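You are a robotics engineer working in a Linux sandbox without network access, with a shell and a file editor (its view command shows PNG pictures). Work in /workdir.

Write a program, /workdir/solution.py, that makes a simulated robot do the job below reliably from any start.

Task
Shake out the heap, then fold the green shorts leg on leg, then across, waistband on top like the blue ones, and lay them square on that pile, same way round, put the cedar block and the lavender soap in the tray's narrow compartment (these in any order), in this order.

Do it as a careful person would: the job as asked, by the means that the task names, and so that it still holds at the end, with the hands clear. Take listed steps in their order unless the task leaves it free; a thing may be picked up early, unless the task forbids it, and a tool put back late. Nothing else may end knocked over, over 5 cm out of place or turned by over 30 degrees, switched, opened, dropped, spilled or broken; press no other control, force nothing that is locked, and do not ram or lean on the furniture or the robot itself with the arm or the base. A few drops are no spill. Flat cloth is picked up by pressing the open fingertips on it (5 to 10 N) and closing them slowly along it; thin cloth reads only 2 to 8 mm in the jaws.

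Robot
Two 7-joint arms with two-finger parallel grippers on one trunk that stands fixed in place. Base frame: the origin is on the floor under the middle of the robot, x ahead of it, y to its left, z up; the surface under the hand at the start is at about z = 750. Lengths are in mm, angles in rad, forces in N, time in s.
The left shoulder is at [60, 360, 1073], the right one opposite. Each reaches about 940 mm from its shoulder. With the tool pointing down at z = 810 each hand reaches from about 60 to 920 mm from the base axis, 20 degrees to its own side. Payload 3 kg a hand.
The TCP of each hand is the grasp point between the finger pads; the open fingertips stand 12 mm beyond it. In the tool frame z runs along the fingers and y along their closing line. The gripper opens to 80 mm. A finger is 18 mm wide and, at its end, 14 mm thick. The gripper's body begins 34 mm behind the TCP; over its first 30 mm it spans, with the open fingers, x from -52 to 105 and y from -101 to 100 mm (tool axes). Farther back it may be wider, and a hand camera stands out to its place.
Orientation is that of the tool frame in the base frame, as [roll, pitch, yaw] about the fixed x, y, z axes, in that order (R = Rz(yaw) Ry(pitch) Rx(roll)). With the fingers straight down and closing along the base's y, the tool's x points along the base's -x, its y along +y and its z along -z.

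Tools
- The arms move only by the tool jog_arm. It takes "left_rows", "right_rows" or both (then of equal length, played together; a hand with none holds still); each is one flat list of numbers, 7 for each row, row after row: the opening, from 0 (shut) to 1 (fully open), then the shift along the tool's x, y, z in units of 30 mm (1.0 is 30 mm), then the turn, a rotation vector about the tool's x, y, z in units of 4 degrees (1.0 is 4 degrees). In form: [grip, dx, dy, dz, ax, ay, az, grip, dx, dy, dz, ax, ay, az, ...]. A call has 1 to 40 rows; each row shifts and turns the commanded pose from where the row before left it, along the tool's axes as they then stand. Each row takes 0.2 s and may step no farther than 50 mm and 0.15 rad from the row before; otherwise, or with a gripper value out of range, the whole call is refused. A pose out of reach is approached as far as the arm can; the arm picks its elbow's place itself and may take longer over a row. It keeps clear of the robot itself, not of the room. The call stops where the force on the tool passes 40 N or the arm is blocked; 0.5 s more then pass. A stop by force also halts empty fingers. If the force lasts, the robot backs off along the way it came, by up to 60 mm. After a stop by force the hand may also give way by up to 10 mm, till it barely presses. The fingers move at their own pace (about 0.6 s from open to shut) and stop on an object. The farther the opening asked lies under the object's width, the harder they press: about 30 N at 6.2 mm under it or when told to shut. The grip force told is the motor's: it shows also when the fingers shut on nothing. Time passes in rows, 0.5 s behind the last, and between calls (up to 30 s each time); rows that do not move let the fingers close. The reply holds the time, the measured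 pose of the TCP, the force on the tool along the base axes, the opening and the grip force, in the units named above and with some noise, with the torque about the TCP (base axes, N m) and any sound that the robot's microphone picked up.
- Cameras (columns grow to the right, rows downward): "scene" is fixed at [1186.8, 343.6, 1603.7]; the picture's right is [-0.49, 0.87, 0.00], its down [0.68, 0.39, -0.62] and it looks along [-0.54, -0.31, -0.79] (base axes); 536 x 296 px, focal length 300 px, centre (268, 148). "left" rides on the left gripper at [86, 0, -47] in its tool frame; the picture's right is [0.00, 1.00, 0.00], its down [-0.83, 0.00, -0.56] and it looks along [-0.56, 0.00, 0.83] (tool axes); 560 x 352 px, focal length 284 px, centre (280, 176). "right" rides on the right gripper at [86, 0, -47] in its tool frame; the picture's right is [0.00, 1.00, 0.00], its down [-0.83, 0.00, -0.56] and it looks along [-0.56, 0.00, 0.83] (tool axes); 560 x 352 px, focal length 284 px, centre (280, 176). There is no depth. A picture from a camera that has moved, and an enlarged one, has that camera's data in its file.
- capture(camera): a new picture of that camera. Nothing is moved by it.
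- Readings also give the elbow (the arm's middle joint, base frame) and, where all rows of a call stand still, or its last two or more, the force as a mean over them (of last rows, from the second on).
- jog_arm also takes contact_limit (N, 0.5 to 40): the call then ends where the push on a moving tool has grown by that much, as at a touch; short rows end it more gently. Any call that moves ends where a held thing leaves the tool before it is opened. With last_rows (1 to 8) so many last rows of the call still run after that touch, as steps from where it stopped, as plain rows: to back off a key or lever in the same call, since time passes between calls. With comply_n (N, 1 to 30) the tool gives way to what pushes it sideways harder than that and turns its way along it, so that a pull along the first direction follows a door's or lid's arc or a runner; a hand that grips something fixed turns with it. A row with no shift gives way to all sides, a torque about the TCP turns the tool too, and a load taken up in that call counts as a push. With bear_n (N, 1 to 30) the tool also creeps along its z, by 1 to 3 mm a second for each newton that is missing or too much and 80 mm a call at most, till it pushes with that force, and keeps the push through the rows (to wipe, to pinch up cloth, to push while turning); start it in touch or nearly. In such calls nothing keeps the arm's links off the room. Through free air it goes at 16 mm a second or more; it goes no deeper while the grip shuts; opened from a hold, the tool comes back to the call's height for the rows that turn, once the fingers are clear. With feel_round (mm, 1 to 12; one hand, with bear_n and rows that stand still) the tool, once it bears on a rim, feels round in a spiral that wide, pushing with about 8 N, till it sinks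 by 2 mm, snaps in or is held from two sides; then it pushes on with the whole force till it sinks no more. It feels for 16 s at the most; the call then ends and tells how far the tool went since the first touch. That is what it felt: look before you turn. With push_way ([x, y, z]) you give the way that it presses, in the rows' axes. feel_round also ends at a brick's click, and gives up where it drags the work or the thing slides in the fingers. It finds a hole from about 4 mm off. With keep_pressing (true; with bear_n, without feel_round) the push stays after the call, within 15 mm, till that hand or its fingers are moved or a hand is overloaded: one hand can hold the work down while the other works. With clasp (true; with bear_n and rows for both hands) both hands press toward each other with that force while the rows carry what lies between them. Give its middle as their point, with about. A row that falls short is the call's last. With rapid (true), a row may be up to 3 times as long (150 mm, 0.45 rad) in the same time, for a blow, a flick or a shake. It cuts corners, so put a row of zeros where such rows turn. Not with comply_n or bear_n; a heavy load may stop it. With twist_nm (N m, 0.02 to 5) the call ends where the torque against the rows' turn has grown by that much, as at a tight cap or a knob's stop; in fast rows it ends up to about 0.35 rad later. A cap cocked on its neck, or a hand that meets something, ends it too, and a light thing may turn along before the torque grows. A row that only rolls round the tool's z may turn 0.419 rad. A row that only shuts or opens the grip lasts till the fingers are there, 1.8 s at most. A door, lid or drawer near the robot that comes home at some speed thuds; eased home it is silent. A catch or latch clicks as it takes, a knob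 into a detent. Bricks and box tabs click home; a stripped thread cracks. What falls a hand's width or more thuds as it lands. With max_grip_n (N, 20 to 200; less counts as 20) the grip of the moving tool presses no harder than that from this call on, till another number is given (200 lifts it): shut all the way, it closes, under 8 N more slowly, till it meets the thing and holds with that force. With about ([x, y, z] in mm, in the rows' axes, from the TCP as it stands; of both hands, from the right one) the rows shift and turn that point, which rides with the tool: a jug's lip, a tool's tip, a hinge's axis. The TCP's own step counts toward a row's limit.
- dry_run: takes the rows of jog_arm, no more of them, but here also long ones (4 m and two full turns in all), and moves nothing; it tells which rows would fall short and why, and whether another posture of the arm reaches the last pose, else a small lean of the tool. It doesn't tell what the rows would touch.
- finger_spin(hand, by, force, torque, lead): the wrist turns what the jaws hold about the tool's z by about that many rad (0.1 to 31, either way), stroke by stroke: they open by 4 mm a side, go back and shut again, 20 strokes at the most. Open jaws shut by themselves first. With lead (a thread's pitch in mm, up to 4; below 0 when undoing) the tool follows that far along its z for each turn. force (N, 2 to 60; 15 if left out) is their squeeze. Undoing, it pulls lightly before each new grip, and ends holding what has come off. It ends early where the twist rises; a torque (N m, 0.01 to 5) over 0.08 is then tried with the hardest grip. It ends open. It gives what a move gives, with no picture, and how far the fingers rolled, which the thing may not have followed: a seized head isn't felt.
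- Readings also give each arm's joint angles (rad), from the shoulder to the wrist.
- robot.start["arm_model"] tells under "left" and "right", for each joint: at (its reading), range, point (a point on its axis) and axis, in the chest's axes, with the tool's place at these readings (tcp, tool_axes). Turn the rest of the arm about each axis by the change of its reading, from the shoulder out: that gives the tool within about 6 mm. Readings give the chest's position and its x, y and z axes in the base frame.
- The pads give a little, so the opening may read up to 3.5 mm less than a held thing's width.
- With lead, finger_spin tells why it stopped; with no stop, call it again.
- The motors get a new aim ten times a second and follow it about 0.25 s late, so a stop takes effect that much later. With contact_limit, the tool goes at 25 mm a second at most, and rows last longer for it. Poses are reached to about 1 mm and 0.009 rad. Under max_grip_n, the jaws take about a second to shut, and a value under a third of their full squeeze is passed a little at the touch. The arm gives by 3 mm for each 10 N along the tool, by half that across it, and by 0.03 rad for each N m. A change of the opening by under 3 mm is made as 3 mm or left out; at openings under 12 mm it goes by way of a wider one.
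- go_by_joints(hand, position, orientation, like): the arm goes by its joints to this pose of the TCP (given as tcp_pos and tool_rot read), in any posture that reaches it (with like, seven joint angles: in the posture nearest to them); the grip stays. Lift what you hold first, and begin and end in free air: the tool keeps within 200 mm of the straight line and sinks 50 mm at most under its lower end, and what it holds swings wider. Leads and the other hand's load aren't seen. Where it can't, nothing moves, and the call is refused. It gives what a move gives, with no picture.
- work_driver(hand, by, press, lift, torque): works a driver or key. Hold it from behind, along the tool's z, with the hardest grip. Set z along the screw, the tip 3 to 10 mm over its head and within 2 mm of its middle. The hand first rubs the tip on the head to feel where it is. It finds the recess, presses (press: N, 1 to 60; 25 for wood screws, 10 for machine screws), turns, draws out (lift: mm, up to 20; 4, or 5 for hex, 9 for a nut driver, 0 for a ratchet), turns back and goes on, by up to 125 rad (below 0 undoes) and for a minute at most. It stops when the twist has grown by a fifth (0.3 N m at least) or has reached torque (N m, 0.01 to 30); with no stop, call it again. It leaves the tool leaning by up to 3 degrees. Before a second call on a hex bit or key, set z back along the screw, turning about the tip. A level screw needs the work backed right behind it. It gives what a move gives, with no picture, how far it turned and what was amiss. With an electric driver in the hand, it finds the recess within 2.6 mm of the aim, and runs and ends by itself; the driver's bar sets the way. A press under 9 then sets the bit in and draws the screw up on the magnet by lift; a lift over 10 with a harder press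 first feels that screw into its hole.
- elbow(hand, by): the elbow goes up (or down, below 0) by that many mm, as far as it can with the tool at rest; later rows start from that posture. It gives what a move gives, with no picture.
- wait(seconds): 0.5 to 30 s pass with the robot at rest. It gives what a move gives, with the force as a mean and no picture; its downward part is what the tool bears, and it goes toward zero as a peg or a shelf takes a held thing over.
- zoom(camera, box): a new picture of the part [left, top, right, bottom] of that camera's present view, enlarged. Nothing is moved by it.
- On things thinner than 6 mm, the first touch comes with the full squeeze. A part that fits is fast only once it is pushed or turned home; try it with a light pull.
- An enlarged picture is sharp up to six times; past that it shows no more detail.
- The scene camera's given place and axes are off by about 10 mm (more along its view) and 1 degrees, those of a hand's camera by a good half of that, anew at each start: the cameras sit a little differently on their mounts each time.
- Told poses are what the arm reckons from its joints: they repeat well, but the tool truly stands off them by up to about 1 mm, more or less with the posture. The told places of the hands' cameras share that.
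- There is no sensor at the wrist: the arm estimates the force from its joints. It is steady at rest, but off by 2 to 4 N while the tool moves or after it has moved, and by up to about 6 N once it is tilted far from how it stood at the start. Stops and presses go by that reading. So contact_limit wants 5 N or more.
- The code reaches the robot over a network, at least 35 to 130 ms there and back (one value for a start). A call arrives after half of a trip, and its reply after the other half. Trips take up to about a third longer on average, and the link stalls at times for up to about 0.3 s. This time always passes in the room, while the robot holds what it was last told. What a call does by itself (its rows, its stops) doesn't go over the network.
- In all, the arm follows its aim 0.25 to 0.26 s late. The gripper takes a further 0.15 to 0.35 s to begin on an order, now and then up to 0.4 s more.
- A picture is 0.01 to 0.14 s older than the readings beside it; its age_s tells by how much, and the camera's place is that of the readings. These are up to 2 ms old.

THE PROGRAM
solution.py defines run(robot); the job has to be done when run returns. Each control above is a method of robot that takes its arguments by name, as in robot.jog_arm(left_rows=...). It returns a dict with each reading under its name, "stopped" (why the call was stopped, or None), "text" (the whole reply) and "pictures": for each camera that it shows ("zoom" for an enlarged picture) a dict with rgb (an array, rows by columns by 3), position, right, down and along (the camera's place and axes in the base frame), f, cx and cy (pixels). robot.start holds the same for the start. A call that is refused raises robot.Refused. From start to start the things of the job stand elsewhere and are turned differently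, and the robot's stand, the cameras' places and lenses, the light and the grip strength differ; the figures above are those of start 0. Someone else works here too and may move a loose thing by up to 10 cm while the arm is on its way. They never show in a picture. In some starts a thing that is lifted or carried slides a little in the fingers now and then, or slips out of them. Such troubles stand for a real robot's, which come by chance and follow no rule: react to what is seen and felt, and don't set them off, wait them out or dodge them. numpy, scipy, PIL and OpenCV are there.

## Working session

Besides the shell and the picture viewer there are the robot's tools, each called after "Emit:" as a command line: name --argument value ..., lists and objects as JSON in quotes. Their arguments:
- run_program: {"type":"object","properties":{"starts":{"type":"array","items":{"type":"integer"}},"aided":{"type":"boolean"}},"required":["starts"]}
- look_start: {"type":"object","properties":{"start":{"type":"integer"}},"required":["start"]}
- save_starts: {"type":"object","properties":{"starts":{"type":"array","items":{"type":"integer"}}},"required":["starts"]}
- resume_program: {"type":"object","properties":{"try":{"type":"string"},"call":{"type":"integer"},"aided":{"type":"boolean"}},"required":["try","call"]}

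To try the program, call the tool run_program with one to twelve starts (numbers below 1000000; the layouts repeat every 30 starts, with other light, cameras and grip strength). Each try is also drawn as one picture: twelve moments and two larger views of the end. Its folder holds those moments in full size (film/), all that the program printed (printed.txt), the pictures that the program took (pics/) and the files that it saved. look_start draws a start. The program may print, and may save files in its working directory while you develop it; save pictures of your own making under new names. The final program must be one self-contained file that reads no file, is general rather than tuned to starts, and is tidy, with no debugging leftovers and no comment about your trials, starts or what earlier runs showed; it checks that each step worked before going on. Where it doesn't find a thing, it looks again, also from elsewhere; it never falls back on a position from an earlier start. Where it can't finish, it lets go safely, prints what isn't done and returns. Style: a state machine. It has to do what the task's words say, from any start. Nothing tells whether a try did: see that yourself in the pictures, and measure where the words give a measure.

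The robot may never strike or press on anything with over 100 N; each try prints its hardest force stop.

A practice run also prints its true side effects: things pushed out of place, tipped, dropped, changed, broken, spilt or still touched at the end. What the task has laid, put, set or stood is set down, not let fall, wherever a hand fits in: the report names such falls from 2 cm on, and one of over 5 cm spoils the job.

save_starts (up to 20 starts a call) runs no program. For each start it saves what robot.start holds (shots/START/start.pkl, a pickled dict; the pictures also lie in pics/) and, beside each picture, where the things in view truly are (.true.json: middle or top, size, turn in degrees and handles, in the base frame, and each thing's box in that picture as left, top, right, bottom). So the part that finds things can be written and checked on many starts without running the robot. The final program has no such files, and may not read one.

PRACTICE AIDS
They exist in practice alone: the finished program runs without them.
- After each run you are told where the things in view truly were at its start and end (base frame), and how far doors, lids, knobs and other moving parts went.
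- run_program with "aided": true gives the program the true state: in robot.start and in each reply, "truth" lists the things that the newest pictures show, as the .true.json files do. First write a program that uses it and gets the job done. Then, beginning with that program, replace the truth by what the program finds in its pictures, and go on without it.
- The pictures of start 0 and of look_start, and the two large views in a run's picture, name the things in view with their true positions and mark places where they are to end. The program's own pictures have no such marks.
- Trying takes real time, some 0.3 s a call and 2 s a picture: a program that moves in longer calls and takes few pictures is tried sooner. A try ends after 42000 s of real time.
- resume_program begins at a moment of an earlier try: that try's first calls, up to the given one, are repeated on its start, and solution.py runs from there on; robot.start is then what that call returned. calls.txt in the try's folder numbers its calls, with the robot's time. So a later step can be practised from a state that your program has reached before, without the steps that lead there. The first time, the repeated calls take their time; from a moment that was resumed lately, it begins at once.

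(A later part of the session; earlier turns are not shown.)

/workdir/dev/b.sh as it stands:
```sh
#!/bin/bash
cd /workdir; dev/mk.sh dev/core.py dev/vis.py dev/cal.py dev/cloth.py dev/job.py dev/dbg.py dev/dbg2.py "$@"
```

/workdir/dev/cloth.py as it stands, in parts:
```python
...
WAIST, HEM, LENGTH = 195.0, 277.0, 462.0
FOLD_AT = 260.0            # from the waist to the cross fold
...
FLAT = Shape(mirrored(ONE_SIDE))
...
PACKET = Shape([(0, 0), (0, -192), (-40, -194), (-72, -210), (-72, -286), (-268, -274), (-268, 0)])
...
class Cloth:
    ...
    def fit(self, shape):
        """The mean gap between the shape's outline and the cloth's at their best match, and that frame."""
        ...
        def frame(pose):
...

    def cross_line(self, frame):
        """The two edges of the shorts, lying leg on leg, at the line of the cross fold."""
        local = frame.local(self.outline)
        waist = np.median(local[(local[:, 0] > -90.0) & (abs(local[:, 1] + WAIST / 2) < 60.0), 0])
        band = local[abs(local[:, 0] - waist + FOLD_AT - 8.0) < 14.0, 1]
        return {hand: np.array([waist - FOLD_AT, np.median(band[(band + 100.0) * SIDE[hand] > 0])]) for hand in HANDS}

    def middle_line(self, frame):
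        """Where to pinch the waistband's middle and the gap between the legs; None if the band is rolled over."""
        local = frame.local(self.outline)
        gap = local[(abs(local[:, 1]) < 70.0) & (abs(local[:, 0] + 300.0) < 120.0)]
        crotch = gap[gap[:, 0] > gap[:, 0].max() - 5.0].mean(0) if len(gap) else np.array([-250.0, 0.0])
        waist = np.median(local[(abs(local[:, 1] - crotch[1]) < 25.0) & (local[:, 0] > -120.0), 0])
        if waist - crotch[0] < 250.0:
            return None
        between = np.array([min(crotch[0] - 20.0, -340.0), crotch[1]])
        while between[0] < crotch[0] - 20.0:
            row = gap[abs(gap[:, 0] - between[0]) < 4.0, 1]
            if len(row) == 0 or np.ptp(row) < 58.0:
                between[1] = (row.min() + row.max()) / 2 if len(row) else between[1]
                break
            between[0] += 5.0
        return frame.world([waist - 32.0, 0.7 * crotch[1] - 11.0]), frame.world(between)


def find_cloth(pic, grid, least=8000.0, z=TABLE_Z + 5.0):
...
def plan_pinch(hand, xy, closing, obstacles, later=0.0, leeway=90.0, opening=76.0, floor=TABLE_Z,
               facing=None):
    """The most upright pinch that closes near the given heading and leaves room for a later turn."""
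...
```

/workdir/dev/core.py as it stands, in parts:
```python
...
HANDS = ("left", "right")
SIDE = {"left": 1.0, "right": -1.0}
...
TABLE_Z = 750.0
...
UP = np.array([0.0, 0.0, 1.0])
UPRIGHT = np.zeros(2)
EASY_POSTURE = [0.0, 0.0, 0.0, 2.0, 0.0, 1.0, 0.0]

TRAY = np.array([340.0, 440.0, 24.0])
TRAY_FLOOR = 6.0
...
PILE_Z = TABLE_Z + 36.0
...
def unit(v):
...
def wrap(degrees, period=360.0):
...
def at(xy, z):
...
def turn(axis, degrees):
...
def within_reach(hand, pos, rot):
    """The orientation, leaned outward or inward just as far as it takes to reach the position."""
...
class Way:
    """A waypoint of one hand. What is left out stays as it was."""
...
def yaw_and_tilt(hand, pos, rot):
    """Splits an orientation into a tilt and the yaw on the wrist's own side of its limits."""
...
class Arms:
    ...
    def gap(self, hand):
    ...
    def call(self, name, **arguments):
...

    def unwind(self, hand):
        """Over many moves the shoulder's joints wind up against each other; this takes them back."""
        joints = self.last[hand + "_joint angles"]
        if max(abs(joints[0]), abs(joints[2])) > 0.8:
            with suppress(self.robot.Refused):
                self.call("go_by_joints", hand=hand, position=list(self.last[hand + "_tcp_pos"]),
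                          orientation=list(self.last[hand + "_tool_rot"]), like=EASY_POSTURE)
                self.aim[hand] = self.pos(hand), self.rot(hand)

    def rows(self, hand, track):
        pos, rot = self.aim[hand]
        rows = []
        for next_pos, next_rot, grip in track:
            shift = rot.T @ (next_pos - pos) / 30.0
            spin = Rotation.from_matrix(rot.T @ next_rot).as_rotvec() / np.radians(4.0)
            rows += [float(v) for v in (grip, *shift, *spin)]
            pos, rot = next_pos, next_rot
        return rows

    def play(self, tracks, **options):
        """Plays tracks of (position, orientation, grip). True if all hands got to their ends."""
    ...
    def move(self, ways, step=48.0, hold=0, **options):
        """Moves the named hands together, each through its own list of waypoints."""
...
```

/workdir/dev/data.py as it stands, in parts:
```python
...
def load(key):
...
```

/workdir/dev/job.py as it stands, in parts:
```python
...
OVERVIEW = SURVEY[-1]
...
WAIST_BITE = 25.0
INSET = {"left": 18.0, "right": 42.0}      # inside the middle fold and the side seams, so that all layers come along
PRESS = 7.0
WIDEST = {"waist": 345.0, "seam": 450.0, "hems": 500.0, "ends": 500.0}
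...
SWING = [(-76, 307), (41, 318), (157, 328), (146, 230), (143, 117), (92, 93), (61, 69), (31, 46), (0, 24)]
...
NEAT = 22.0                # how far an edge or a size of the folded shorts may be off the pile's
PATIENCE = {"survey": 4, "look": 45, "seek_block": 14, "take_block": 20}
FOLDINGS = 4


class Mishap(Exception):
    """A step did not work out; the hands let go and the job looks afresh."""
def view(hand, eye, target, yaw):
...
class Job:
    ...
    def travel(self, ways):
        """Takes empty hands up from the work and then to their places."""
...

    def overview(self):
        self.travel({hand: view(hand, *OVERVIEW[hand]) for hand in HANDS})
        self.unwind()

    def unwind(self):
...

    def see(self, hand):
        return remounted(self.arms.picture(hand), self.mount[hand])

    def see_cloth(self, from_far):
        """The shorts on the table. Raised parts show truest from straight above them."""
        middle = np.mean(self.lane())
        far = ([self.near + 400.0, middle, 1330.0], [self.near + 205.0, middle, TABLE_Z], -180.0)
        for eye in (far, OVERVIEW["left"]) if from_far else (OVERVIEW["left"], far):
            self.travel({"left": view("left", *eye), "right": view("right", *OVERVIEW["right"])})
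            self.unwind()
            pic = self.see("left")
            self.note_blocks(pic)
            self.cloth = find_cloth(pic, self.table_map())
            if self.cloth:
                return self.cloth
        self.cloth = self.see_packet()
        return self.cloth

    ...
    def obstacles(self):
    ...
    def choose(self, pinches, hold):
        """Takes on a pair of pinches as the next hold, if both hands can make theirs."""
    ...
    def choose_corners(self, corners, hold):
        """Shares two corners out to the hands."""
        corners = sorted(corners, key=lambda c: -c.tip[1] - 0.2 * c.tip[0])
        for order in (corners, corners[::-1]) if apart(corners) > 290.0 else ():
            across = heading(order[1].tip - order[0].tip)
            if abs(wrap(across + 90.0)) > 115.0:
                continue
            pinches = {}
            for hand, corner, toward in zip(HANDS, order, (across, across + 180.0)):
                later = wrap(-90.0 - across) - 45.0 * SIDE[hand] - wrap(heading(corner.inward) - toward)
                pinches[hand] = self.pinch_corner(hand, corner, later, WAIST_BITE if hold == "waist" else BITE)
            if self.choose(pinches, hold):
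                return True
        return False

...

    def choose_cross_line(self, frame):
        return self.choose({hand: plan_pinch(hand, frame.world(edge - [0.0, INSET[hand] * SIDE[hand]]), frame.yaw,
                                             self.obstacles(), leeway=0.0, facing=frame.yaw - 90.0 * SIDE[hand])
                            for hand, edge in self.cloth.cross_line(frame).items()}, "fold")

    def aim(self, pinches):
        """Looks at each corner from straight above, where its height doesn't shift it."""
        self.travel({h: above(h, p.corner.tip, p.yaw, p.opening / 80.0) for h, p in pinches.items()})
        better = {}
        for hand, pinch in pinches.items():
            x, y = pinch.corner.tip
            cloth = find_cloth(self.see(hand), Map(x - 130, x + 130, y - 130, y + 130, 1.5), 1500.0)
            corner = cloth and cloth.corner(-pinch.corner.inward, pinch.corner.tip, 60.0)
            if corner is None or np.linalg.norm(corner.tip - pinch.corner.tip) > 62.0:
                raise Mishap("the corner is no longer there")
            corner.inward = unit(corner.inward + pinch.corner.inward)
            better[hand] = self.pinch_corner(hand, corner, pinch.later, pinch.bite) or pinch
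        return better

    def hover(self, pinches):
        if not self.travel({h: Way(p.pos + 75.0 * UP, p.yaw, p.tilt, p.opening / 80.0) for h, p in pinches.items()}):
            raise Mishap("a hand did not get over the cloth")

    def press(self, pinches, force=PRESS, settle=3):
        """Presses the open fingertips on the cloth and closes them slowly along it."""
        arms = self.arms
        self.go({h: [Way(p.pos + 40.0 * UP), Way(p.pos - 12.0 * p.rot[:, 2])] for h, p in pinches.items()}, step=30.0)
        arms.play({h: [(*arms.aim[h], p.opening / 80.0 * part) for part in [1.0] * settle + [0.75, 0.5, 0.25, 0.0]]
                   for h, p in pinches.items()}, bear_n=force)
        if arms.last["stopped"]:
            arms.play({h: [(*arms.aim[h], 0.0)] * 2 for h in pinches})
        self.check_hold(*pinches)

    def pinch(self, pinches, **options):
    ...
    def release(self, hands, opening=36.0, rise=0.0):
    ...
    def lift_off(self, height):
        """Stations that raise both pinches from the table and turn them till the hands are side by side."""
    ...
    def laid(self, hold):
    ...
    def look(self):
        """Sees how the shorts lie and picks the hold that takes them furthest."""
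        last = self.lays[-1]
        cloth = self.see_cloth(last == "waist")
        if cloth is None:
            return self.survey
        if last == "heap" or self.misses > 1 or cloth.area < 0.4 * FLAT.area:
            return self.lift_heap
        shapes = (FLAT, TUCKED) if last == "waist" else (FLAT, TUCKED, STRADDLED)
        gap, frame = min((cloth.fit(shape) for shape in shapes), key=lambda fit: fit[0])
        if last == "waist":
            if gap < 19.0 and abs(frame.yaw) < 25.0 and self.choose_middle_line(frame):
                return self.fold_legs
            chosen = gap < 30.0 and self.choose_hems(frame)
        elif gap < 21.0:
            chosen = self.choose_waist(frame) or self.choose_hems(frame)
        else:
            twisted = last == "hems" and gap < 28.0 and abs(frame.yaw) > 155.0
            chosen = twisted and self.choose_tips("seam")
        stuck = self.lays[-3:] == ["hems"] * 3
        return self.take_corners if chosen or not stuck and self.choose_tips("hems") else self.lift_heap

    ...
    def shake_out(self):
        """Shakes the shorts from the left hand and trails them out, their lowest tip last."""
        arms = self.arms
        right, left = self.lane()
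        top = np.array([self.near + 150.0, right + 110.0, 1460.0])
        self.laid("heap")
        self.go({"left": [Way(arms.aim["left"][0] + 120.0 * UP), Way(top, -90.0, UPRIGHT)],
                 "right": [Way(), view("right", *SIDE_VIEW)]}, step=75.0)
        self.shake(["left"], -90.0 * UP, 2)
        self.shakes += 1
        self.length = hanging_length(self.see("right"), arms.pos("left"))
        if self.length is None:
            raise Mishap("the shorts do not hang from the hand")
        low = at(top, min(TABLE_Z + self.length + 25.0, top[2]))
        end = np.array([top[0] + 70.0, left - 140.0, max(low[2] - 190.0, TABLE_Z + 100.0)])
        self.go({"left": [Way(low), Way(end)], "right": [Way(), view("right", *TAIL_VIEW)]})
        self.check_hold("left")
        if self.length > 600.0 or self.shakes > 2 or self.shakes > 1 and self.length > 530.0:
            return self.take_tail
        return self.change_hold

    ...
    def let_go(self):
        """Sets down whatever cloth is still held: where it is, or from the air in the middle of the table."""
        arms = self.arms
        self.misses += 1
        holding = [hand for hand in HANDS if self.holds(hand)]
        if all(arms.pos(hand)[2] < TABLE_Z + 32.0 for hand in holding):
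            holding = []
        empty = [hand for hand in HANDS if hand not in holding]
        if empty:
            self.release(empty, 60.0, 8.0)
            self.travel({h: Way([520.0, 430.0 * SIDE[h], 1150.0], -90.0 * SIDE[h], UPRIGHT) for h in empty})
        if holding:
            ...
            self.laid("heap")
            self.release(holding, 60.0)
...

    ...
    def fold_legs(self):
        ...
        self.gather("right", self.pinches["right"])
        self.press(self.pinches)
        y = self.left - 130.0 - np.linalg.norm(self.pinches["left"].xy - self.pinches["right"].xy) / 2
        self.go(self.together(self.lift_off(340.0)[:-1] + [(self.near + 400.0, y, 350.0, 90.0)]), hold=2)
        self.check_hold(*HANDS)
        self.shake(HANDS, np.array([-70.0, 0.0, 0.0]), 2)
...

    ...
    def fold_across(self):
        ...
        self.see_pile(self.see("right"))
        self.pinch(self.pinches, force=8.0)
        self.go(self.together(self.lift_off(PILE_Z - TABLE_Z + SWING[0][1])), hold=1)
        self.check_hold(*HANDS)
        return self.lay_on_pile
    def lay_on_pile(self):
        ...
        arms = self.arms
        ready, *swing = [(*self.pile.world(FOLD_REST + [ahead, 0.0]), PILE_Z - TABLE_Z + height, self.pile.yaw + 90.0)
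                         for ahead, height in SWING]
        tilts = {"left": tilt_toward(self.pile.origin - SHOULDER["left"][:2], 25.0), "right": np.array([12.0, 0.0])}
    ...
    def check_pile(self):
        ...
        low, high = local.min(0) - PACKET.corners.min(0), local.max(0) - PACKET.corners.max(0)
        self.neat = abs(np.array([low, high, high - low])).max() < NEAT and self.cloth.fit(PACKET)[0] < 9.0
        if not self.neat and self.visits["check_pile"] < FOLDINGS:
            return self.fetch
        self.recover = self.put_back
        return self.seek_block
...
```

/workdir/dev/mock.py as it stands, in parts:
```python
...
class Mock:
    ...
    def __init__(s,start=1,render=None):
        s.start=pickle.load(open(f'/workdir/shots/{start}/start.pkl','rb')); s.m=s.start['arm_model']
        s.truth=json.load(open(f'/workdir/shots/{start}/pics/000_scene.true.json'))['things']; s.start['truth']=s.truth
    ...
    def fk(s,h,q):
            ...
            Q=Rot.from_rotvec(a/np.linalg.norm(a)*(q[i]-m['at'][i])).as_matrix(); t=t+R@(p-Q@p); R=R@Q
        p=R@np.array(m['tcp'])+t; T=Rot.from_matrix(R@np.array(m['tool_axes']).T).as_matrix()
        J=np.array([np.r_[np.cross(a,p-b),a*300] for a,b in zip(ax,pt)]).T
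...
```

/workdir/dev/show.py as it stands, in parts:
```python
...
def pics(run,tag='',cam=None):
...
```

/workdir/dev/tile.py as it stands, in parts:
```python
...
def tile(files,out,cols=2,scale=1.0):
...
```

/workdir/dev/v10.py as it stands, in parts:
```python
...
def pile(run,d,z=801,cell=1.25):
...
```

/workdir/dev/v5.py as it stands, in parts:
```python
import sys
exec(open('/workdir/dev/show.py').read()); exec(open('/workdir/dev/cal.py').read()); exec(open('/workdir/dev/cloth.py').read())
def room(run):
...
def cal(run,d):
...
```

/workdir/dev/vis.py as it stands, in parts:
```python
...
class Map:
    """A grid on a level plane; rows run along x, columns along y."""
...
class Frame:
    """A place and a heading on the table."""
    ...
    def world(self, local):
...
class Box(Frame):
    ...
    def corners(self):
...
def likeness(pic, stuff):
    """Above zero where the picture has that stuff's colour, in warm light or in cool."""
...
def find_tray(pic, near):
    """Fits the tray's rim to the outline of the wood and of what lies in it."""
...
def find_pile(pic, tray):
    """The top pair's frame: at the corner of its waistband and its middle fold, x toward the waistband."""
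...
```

```bash
cd /workdir && python3 - <<'E'
import pickle,numpy as np
m=pickle.load(open('/workdir/shots/1/start.pkl','rb'))['arm_model']
for h in m: print(h,np.array(m[h]['axis'][6])@np.array(m[h]['tool_axes']).T)
def sub(s,a,b):
    assert s.count(a)==1,(s.count(a),a); return s.replace(a,b)
p='dev/core.py'; s=open(p).read()
s=sub(s,'''EASY_POSTURE = [0.0, 0.0, 0.0, 2.0, 0.0, 1.0, 0.0]
''','''EASY_POSTURE = [0.0, 0.0, 0.0, 2.0, 0.0, 1.0, 0.0]
ROLL_RANGE = (-3.4, 1.85)  # of the last joint, with a margin
''')
s=sub(s,s[s.index("    def unwind(self, hand):"):s.index("    def rows(self, hand, track):")],'''    def jump(self, hand, pos, rot):
        """Goes to a pose by the joints, in the posture that leaves them most room."""
        with suppress(self.robot.Refused):
            self.call("go_by_joints", hand=hand, position=[float(v) for v in pos], like=EASY_POSTURE,
                      orientation=[float(v) for v in Rotation.from_matrix(rot).as_euler("xyz")])
            self.aim[hand] = self.pos(hand), self.rot(hand)
            self.wish[hand] = yaw_and_tilt(hand, *self.aim[hand])

    def wound_up(self, hand):
        """Over many moves the shoulder's joints wind up against each other."""
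        joints = self.last[hand + "_joint angles"]
        return max(abs(joints[0]), abs(joints[2])) > 0.8

    def ease(self, hand):
        """Rolls the hand back if its last joint is near an end."""
        roll = self.last[hand + "_joint angles"][6]
        back = np.sign(np.clip(roll, *ROLL_RANGE) - roll)
        if back:
            pos, rot = self.aim[hand]
            self.play({hand: [(pos, rot @ turn(UP, back * angle), self.grip[hand]) for angle in (8, 16, 24, 32)]})
            self.wish[hand] = yaw_and_tilt(hand, *self.aim[hand])

''')
open(p,'w').write(s)

p='dev/cloth.py'; s=open(p).read()
s=sub(s,"0.7 * crotch[1] - 11.0","0.7 * crotch[1] - 6.0")
s=sub(s,s[s.index("    def cross_line(self, frame):"):s.index("    def middle_line(self, frame):")],'''    def cross_line(self, frame):
        """Where the line of the cross fold meets the middle fold of shorts that lie leg on leg, and its length."""
        local = frame.local(self.outline)
        waist = np.median(local[(local[:, 0] > -90.0) & (abs(local[:, 1] + WAIST / 2) < 60.0), 0])
        band = local[abs(local[:, 0] - waist + FOLD_AT - 8.0) < 14.0, 1]
        fold, seam = np.median(band[band > -100.0]), np.median(band[band < -100.0])
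        return np.array([waist - FOLD_AT, fold]), fold - seam

    def overhang(self, shape, frame):
        """How far the cloth sticks out beyond the shape's hull at the most."""
        hull = cv2.convexHull(shape.corners.astype(np.float32))
        return -min(cv2.pointPolygonTest(hull, (float(x), float(y)), True) for x, y in frame.local(self.outline))

''')
open(p,'w').write(s)

p='dev/job.py'; s=open(p).read()
s=sub(s,'''INSET = {"left": 18.0, "right": 42.0}      # inside the middle fold and the side seams, so that all layers come along
''','''CROSS_HOLD = {"left": 21.0, "right": 233.0}     # from the middle fold to the pinches that make the cross fold
''')
s=sub(s,s[s.index("SWING = "):s.index("PATIENCE")],'''SWING = [(-76, 8, 307), (41, 8, 318), (157, 8, 328), (146, 8, 230), (143, 8, 117), (92, 5, 93), (61, 3, 69),
         (31, 2, 46), (0, 0, 24)]
FOLD_REST = np.array([-246.0, -129.0])     # in the pile's frame, the point between the hands as they let go
NEAT = [15.0, 17.0, 19.0, 21.0, 23.0, 25.0]    # how far edges and size may be off the pile's, folding after folding
''')
s=sub(s,'''"look": 45,''','''"look": 70,''')
s=sub(s,"FOLDINGS = 4\n","")
s=sub(s,s[s.index("    def overview(self):"):s.index("    def see(self, hand):")],'''    def withdraw(self, ways):
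        """Takes empty hands to places high over the table; an arm that is stuck or wound up goes by its joints."""
        arms = self.arms
        if not self.travel(ways):
            for hand in ways:
                arms.ease(hand)
                arms.move({hand: Way(at(arms.pos(hand), max(arms.pos(hand)[2], TABLE_Z + 250.0)))})
        for hand, way in list(ways.items()) * 2:
            astray = np.linalg.norm(arms.pos(hand) - way.pos) > 15.0
            if (astray or arms.wound_up(hand)) and arms.pos(hand)[2] > TABLE_Z + 200.0:
                arms.jump(hand, way.pos, within_reach(hand, way.pos, orientation(way.yaw, way.tilt)))

    def overview(self):
        self.withdraw({hand: view(hand, *OVERVIEW[hand]) for hand in HANDS})

''')
s=sub(s,'''            self.travel({"left": view("left", *eye), "right": view("right", *OVERVIEW["right"])})
            self.unwind()
''','''            self.withdraw({"left": view("left", *eye), "right": view("right", *OVERVIEW["right"])})
''')
s=sub(s,'''            self.travel({h: Way([520.0, 430.0 * SIDE[h], 1150.0], -90.0 * SIDE[h], UPRIGHT) for h in empty})''',
'''            self.withdraw({h: Way([520.0, 430.0 * SIDE[h], 1150.0], -90.0 * SIDE[h], UPRIGHT) for h in empty})''')
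s=sub(s,"if abs(wrap(across + 90.0)) > 115.0:","if abs(wrap(across + 90.0)) > 105.0 or order[1].tip[1] > 280.0:")
s=sub(s,s[s.index("    def choose_cross_line(self, frame):"):s.index("    def aim(self, pinches):")],'''    def choose_cross_line(self, frame):
        start, width = self.cloth.cross_line(frame)
        return width > CROSS_HOLD["right"] + 12.0 and self.choose(
            {hand: plan_pinch(hand, frame.world(start - [0.0, inside]), frame.yaw, self.obstacles(), leeway=0.0,
                              facing=frame.yaw - 90.0 * SIDE[hand]) for hand, inside in CROSS_HOLD.items()}, "fold")

''')
s=sub(s,s[s.index("    def hover(self, pinches):"):s.index("    def press(self")],'''    def hover(self, pinches):
        """Comes over the pinches; two hands that end close together come in from their own sides."""
        middle = np.mean([p.pos for p in pinches.values()], 0)
        wide = {h: p.pos + 75.0 * UP + unit(p.pos - middle) * max(150.0 - np.linalg.norm(p.pos - middle), 0.0)
                for h, p in pinches.items()}
        if not self.travel({h: Way(wide[h], p.yaw, p.tilt, p.opening / 80.0) for h, p in pinches.items()}):
            raise Mishap("a hand did not get over the cloth")

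''')
s=sub(s,'''        if last == "heap" or self.misses > 1 or cloth.area < 0.4 * FLAT.area:
            return self.lift_heap
''','''        if last == "heap" or self.misses > 1 or cloth.area < 0.4 * FLAT.area:
            return self.lift_heap
        if last == "legs":
            return self.check_legs
''')
s=sub(s,'''stuck = self.lays[-3:] == ["hems"] * 3''','''stuck = "heap" not in self.lays[-4:]''')
s=sub(s,"if self.length > 600.0 or self.shakes > 2 or self.shakes > 1 and self.length > 530.0:","if self.length > 630.0 or self.shakes > 3 or self.shakes > 2 and self.length > 590.0:")
s=sub(s,'''        self.press(self.pinches)
        y = self.left''','''        self.press(self.pinches)
        if self.arms.gap("right") < 2.8:
            raise Mishap("only one leg is in the fingers")
        y = self.left''')
s=sub(s,'''        self.laid("heap")
        self.release(HANDS)
        return self.check_legs

    def check_legs(self):
        if self.see_cloth(False) is None:
            return self.look
''','''        self.laid("legs")
        self.release(HANDS)
        return self.look

    def check_legs(self):
''')
s=sub(s,"self.lift_off(PILE_Z - TABLE_Z + SWING[0][1])","self.lift_off(PILE_Z - TABLE_Z + SWING[0][2])")
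s=sub(s,'''        self.pinch(self.pinches, force=8.0)
''','''        self.pinch(self.pinches, force=8.0)
        self.lays.append("heap")
''')
s=sub(s,'''        ready, *swing = [(*self.pile.world(FOLD_REST + [ahead, 0.0]), PILE_Z - TABLE_Z + height, self.pile.yaw + 90.0)
                         for ahead, height in SWING]''','''        ready, *swing = [(*self.pile.world(FOLD_REST + shift), PILE_Z - TABLE_Z + height, self.pile.yaw + 90.0)
                         for *shift, height in SWING]''')
s=sub(s,s[s.index("        self.neat = abs("):s.index("        self.recover = self.put_back")],'''        gap, frame = self.cloth.fit(PACKET)
        off = max(abs(np.array([low, high, high - low])).max(), 2.7 * gap, 4.0 * abs(wrap(frame.yaw - self.pile.yaw)))
        tolerance, *later = NEAT[min(self.visits["check_pile"], len(NEAT)) - 1:]
        self.neat = off < tolerance and self.cloth.overhang(PACKET, frame) < 15.0
        if later and not self.neat:
            return self.fetch
''')
open(p,'w').write(s)
E
cat > dev/pk.py <<'E'
exec(open('/workdir/dev/v5.py').read().split("if __name__")[0])
import os
for run in sorted(os.listdir('/workdir/runs')):
    if run[:3] not in sys.argv[1:]: continue
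    r=room(run)
    for d in pics(run,'','right') if r else []:
        if d['tag']=='check_pile':
            x,y=r['tray'][:2]; c=find_cloth(cal(run,d)['pic'],Map(x-260,x+260,y-320,y+320,1.5),20000,PILE_Z+22); P=Frame(r['pile'][:2],r['pile'][2])
            if not c: continue
            l=P.local(c.outline); lo,hi=l.min(0)-PACKET.corners.min(0),l.max(0)-PACKET.corners.max(0); g,f=c.fit(PACKET)
            t=[t for t in d['truth'] if t['name']=='green shorts'][0]
            print(f'{run:12s} lo{lo.round()} hi{hi.round()} size{(hi-lo).round()} gap {g:.1f} yaw {wrap(f.yaw-P.yaw):.1f} over {c.overhang(PACKET,f):.0f} top {t["top_z"]}')
E
python3 dev/pk.py 019 021 022
```

```text
left [ 0.00000000e+00  4.00000000e-08 -1.00000004e+00]
right [ 2.8000000e-07 -3.6000000e-07  1.0000013e+00]
019_start1   lo[-9.  2.] hi[-1. 11.] size[8. 9.] gap 3.5 yaw 1.6 over 6 top 839.0
019_start12  lo[-14.  -6.] hi[-0. -2.] size[14.  4.] gap 5.4 yaw -2.4 over 9 top 829.0
019_start14  lo[-13.   2.] hi[-6. -4.] size[ 7. -6.] gap 5.1 yaw 0.5 over 4 top 828.0
019_start15  lo[-15.  -2.] hi[21. -3.] size[36. -1.] gap 7.9 yaw -5.1 over 30 top 837.0
019_start2   lo[-7.  1.] hi[7. 1.] size[14. -0.] gap 5.4 yaw -2.5 over 12 top 834.0
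019_start3   lo[-11.   0.] hi[23.  1.] size[33.  0.] gap 5.8 yaw -1.2 over 29 top 836.0
019_start5   lo[-6.  7.] hi[-5.  1.] size[ 0. -6.] gap 5.6 yaw 0.1 over 4 top 821.0
021_start0   lo[-11.  -4.] hi[17. 33.] size[28. 37.] gap 7.9 yaw 0.7 over 25 top 841.0
021_start11  lo[-12.   9.] hi[19. 45.] size[31. 35.] gap 7.4 yaw 1.6 over 31 top 830.0
021_start13  lo[-11.  -1.] hi[ 0. -7.] size[11. -6.] gap 4.4 yaw 1.9 over 8 top 827.0
021_start15  lo[-9.  3.] hi[-1.  5.] size[8. 2.] gap 5.2 yaw 1.0 over 6 top 829.0
021_start17  lo[-14.  -7.] hi[15. 16.] size[29. 22.] gap 6.3 yaw 0.2 over 23 top 836.0
021_start18  lo[-13.   9.] hi[ 5. -3.] size[ 18. -12.] gap 5.2 yaw -1.2 over 11 top 820.0
021_start19  lo[-8. -7.] hi[ 2. -4.] size[10.  3.] gap 3.0 yaw 0.3 over 10 top 829.0
021_start20  lo[-19.  -2.] hi[12. 56.] size[30. 58.] gap 10.2 yaw 6.9 over 42 top 832.0
021_start3   lo[-4.  2.] hi[-1. -4.] size[ 4. -5.] gap 6.3 yaw 0.2 over 6 top 837.0
021_start9   lo[-11.   1.] hi[-1. -3.] size[10. -4.] gap 3.3 yaw -0.6 over 7 top 828.0
022_start10  lo[-12.  -4.] hi[-10. -16.] size[  2. -12.] gap 8.6 yaw -3.6 over 2 top 832.0
022_start21  lo[-14. -27.] hi[  9. -21.] size[23.  6.] gap 4.8 yaw -4.8 over 4 top 835.0
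022_start22  lo[-24. -22.] hi[10. 31.] size[34. 53.] gap 12.3 yaw 0.0 over 39 top 832.0
022_start24  lo[-26. -17.] hi[-25. -17.] size[ 1. -1.] gap 6.0 yaw -1.4 over 9 top 824.0
022_start7   lo[-11. -14.] hi[-8. -9.] size[4. 5.] gap 3.5 yaw -2.4 over 4 top 823.0
```

```bash
cd /workdir && sed -i 's/rot @ turn(UP, back \* angle)/rot @ turn(UP, back * angle)/; s/back = np.sign(np.clip(roll, \*ROLL_RANGE) - roll)/back = SIDE[hand] * np.sign(roll - np.clip(roll, *ROLL_RANGE))/' dev/core.py && cat dev/vis.py && cat > dev/pl.py <<'E'
exec(open('/workdir/dev/v5.py').read().split("if __name__")[0])
import os
for run in sorted(os.listdir('/workdir/runs')):
    if run[:3] not in sys.argv[1:]: continue
    r=room(run); s=f'{run:12s}'
    ds=pics(run,'','right')
    for d in [d for d in ds if d['tag']=='survey'][-1:]+[d for d in ds if d['tag']=='fold_across']:
        pic=cal(run,d)['pic']; tray=find_tray(pic,r['near']); p=find_pile(pic,tray)
        b=max([t for t in d['truth'] if 'blue' in t['name']],key=lambda t:t['centre'][2]); F=Frame(b['centre'][:2],b['yaw']+90); T=[t for t in d['truth'] if 'pine' in t['name']][0]
        s+=f' | pile {(F.local(p.origin)-[130,156]).round()} {p.yaw-F.yaw:4.1f} tray {(tray.origin-T["centre"][:2]).round()}'
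    print(s)
E
python3 dev/pl.py 021 022
```

```text
# ---------------------------------------------------------------- seeing

class Map:
    """A grid on a level plane; rows run along x, columns along y."""

    def __init__(self, x0, x1, y0, y1, cell):
        self.origin, self.cell = np.array([x0, y0], float), float(cell)
        self.xy = np.stack(np.meshgrid(np.arange(x0, x1, cell), np.arange(y0, y1, cell), indexing="ij"), -1)

    def view(self, pic, layer, z, outside=0.0):
        """A layer of the picture as it lies on the plane at height z."""
        points = np.concatenate([self.xy, np.full(self.xy.shape[:2] + (1,), z)], -1)
        pixels = (project(pic, points) - 0.5).astype(np.float32)
        return cv2.remap(layer, pixels[..., 0], pixels[..., 1], cv2.INTER_LINEAR,
                         borderMode=cv2.BORDER_CONSTANT, borderValue=outside)

    def outline(self, mask):
        contours = cv2.findContours(mask.astype(np.uint8), cv2.RETR_EXTERNAL, cv2.CHAIN_APPROX_NONE)[0]
        return self.origin + max(contours, key=cv2.contourArea)[:, 0, ::-1] * self.cell

    def area(self, mask):
        return mask.sum() * self.cell ** 2

    def opened(self, mask, width):
        size = int(width / self.cell) | 1
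        return cv2.morphologyEx(mask.astype(np.uint8), cv2.MORPH_OPEN, np.ones((size, size), np.uint8)) > 0


class Frame:
    """A place and a heading on the table."""

    def __init__(self, origin, yaw):
        self.origin, self.yaw = np.array(origin[:2], float), float(yaw)
        self.axes = np.stack([direction(yaw), direction(yaw + 90.0)])

    def world(self, local):
        return self.origin + np.asarray(local, float) @ self.axes

    def local(self, world):
        return (np.asarray(world, float)[..., :2] - self.origin) @ self.axes.T


class Box(Frame):
    """A box that stands on the table; its size is along its heading, across it and up."""

    def __init__(self, origin, yaw, size):
        super().__init__(origin, yaw)
        self.size = np.array(size, float)

    def corners(self):
        return self.world(np.array([[1, 1], [-1, 1], [-1, -1], [1, -1]]) * self.size[:2] / 2)

    def distance(self, points):
        return np.linalg.norm(np.maximum(abs(self.local(points)) - self.size[:2] / 2, 0.0), axis=-1)


def colours(pic):
    """Log ratios green/red and green/blue, and log brightness, each relative to the grey table."""
    logs = np.log(cv2.GaussianBlur(pic["rgb"].astype(np.float32), (0, 0), 0.7) + 6.0)
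    layers = np.dstack([logs[..., 1] - logs[..., 0], logs[..., 1] - logs[..., 2], logs[..., 1]])
    some = layers[::4, ::4].reshape(-1, 3)
    grey = some[(abs(some[:, 0] + 0.02) < 0.1) & (abs(some[:, 1] - 0.06) < 0.12) & (some[:, 2] > 4.4)]
    table = np.median(grey, 0) if len(grey) > 200 else np.array([-0.02, 0.07, 5.0])
    return layers - table.astype(np.float32)


def likeness(pic, stuff):
    """Above zero where the picture has that stuff's colour, in warm light or in cool."""
    red, blue, light = np.moveaxis(colours(pic), -1, 0)
    green, warm = 0.6 * red + 0.4 * blue, blue - red
    tests = {"green": (green - 0.07, red + 0.01),
             "blue": (-warm - 0.17, -0.3 - light, 0.03 - green),
             "pine": (warm + 0.35 * light - 0.15,),
             "cedar": (warm - 0.25, warm + 0.3 * light - 0.24, 0.01 - green, light + 2.2),
             "soap": (-green - 0.06, 0.14 - warm, light + 1.4),
             "table": (0.38 - warm, light + 1.15)}
    return np.min(tests[stuff], 0)


def largest(mask):
    labels, count = ndimage.label(mask)
    if count == 0:
        return mask
    return labels == 1 + np.argmax(np.bincount(labels.ravel())[1:])


def coloured(grid, pic, stuff, z, margin=0.0):
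    return grid.opened(grid.view(pic, likeness(pic, stuff), z, -1.0) > margin, 5.0)


def cloth_mask(grid, pic, z):
    return ndimage.binary_fill_holes(largest(coloured(grid, pic, "green", z)))


def rectangle(points):
    """The smallest rectangle round the points, headed within 45 degrees of the base's x."""
    yaw = wrap(cv2.minAreaRect(points.astype(np.float32))[2], 90.0)
    frame = Frame([0.0, 0.0], yaw)
    low, high = frame.local(points).min(0), frame.local(points).max(0)
    return Box(frame.world((low + high) / 2), yaw, [*(high - low), 0.0])


def find_table(pic):
    """The x of the table's near edge and the y of its left edge."""
    grid = Map(220, 900, -100, 760, 2)
    top = largest(grid.opened(coloured(grid, pic, "table", TABLE_Z), 30.0))
    if grid.area(top) < 1e5:
        return None
    near = np.percentile(np.argmax(top, 0)[top.sum(0) > 100], 25)
    left = np.percentile((top.shape[1] - np.argmax(top[:, ::-1], 1))[top.sum(1) > 100], 75)
    return grid.origin + np.array([near, left]) * grid.cell


def find_tray(pic, near):
    """Fits the tray's rim to the outline of the wood and of what lies in it."""
    grid = Map(near + 4, near + 620, -820, 60, 1.5)
    z = TABLE_Z + TRAY[2]
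    wood = grid.view(pic, likeness(pic, "pine"), z, -1.0) > 0
    parts = wood | coloured(grid, pic, "blue", z) | coloured(grid, pic, "green", z)
    filled = largest(grid.opened(ndimage.binary_fill_holes(~grid.opened(~parts, 10.0)), 20.0))
    core = largest(grid.opened(filled, 190.0))
    if grid.area(core) < 0.5 * TRAY[0] * TRAY[1]:
        return None
    outline, guess = grid.outline(filled)[::2], rectangle(grid.outline(core))

    def misfit(pose):
        return (abs(Frame(pose[:2], pose[2]).local(outline)) - TRAY[:2] / 2 - pose[3]).max(1)

    pose = np.array([*guess.origin, guess.yaw, 0.0])
    for scale in (6.0, 2.0):
        pose = optimize.least_squares(misfit, pose, loss="cauchy", f_scale=scale).x
    tray = Box(pose[:2], pose[2], TRAY)
    rim = tray.local(outline[abs(misfit(pose)) < 4.0]) / (TRAY[:2] / 2)
    sides = np.concatenate([(rim > 0.95).sum(0), (rim < -0.95).sum(0)]) * 2 * grid.cell
    return tray if sides.min() > 90.0 and sides.sum() > 1.3 * TRAY[:2].sum() and abs(pose[3]) < 8.0 else None


def find_pile(pic, tray):
    """The top pair's frame: at the corner of its waistband and its middle fold, x toward the waistband."""
    grid = Map(tray.origin[0] - 220, tray.origin[0] + 220, tray.origin[1] - 270, tray.origin[1] + 270, 1)
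    blue = largest(coloured(grid, pic, "blue", PILE_Z) & (tray.distance(grid.xy) == 0))
    if grid.area(blue) < 0.6 * FOLDED[0] * FOLDED[1]:
        return None
    seen = rectangle(grid.outline(blue))
    return Frame(seen.world(seen.size[:2] / 2), seen.yaw)


def find_block(pic, name, grid, allowed, floor=TABLE_Z, tolerance=6.0):
    """Fits the block's box to each patch of its colour and returns the best fit, if it is good."""
    size = np.array(BLOCKS[name][1])
    patches = []
    for margin in (0.0, 0.025):
        labels, count = ndimage.label(coloured(grid, pic, BLOCKS[name][0], floor + size[2], margin) & allowed)
        areas = np.bincount(labels.ravel()) * grid.cell ** 2 / (size[0] * size[1])
        patches += [labels == n for n in range(1, count + 1) if 0.6 < areas[n] < 2.6]
    ways = np.stack([direction(a) for a in range(0, 360, 10)], 1)
    eye, shrink = pic["position"][:2], 1.0 - size[2] / (pic["position"][2] - floor)
    best = (tolerance, None)
    for patch in patches:
        outline = grid.outline(patch)
        extent = (outline @ ways).max(0)

        def misfit(pose):
            top = Box(pose[:2], pose[2], size).corners()
            return (np.vstack([top, eye + (top - eye) * shrink]) @ ways).max(0) - 1.0 - extent

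        for yaw in (0.0, 45.0, 90.0, 135.0):
            fit = optimize.least_squares(misfit, [*outline.mean(0), yaw], loss="soft_l1", f_scale=2.0)
            if np.std(fit.fun) + 0.4 * abs(np.mean(fit.fun)) < best[0]:
                best = np.std(fit.fun) + 0.4 * abs(np.mean(fit.fun)), Box(fit.x[:2], fit.x[2], size)
    return best[1]
021_start0   | pile [-2. -3.] -0.6 tray [-2. -1.] | pile [-2. -3.] -0.4 tray [-2. -1.]
021_start11  | pile [ 4. -2.] -0.8 tray [ 1. -0.] | pile [ 4. -3.] -0.9 tray [ 1. -0.]
021_start13  | pile [ 3. -2.] -1.0 tray [ 1. -0.] | pile [ 3. -2.] -1.0 tray [ 1. -0.]
021_start15  | pile [ 1. -3.] -1.3 tray [1. 2.] | pile [ 0. -3.] -0.9 tray [1. 2.]
021_start16  | pile [ 1. -1.] -1.0 tray [0. 1.]
021_start17  | pile [ 2. -4.] -1.3 tray [-0. -2.] | pile [ 2. -4.] -1.3 tray [-0. -2.]
021_start18  | pile [ 2. -4.] -1.3 tray [-1. -1.] | pile [ 1. -4.] -1.3 tray [-1. -1.]
021_start19  | pile [ 1. -3.] -1.0 tray [-1. -1.] | pile [ 0. -3.] -0.8 tray [-1. -1.]
021_start20  | pile [ 3. -1.] -0.6 tray [0. 0.] | pile [ 3. -2.] -1.0 tray [ 0. -0.]
021_start3   | pile [ 3. -3.] -1.6 tray [0. 1.] | pile [ 3. -3.] -1.6 tray [0. 1.]
021_start6   | pile [ 4. -2.] -1.0 tray [-0.  0.]
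021_start9   | pile [ 1. -1.] -0.6 tray [0. 0.] | pile [ 2. -0.] -0.7 tray [0. 1.]
022_start10  | pile [ 4. -3.] -1.0 tray [ 0. -1.] | pile [ 4. -3.] -1.0 tray [ 0. -1.]
022_start21  | pile [-0. -2.] -0.6 tray [-1. -2.] | pile [-0. -2.] -0.6 tray [-1. -2.]
022_start22  | pile [ 1. -3.] -0.8 tray [ 0. -1.] | pile [ 1. -2.] -0.7 tray [ 0. -1.]
022_start23  | pile [ 2. -1.] -0.7 tray [ 0. -0.]Traceback (most recent call last):
  File "/workdir/dev/pl.py", line 8, in <module>
    pic=cal(run,d)['pic']; tray=find_tray(pic,r['near']); p=find_pile(pic,tray)
                                                            ~~~~~~~~~^^^^^^^^^^
  File "<string>", line 142, in find_pile
AttributeError: 'NoneType' object has no attribute 'origin'
```

```bash
cd /workdir && cat > dev/pl2.py <<'E'
exec(open('/workdir/dev/v5.py').read().split("if __name__")[0])
ims=[]
for run in sys.argv[1:]:
    r=room(run); print(r)
    for d in pics(run,'',''):
        if d['tag'] in('survey','fold_across') and d['cam']=='right':
            pic=cal(run,d)['pic']; tray=find_tray(pic,r['near']); print(d['name'],tray and (tray.origin,tray.yaw), tray and find_pile(pic,tray).__dict__)
            ims+=[pic['rgb'][...,::-1].copy(),np.dstack([(likeness(pic,'pine')>0)*255,(likeness(pic,'blue')>0)*255,(likeness(pic,'green')>0)*255]).astype(np.uint8)]
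tile(ims,'/workdir/dev/v.png',4)
E
python3 dev/pl2.py 022_start24 | cut -c1-420
```

```text
{'mount': {'left': [-4.692, 1.677, 7.638, -0.352, -0.732, 0.141], 'right': [5.218, -3.122, 11.333, -0.15, 0.27, -0.134]}, 'near': 340.0, 'left': 504.0, 'tray': [536.4, -354.3, -0.76], 'pile': [680.0, -245.5, -0.56], 'blocks': {'cedar block': [770.6, -187.1, 96.8], 'lavender soap': [756.3, -286.9, 74.0]}}Traceback (most recent call last):
  File "/workdir/dev/pl2.py", line 9, in <module>
    tile(ims,'/workdir/dev/v.png',4)
    ~~~~^^^^^^^^^^^^^^^^^^^^^^^^^^^^
  File "/workdir/dev/tile.py", line 10, in tile
    H=max(i.shape[0] for i in ims);W=max(i.shape[1] for i in ims)
ValueError: max() iterable argument is empty
```

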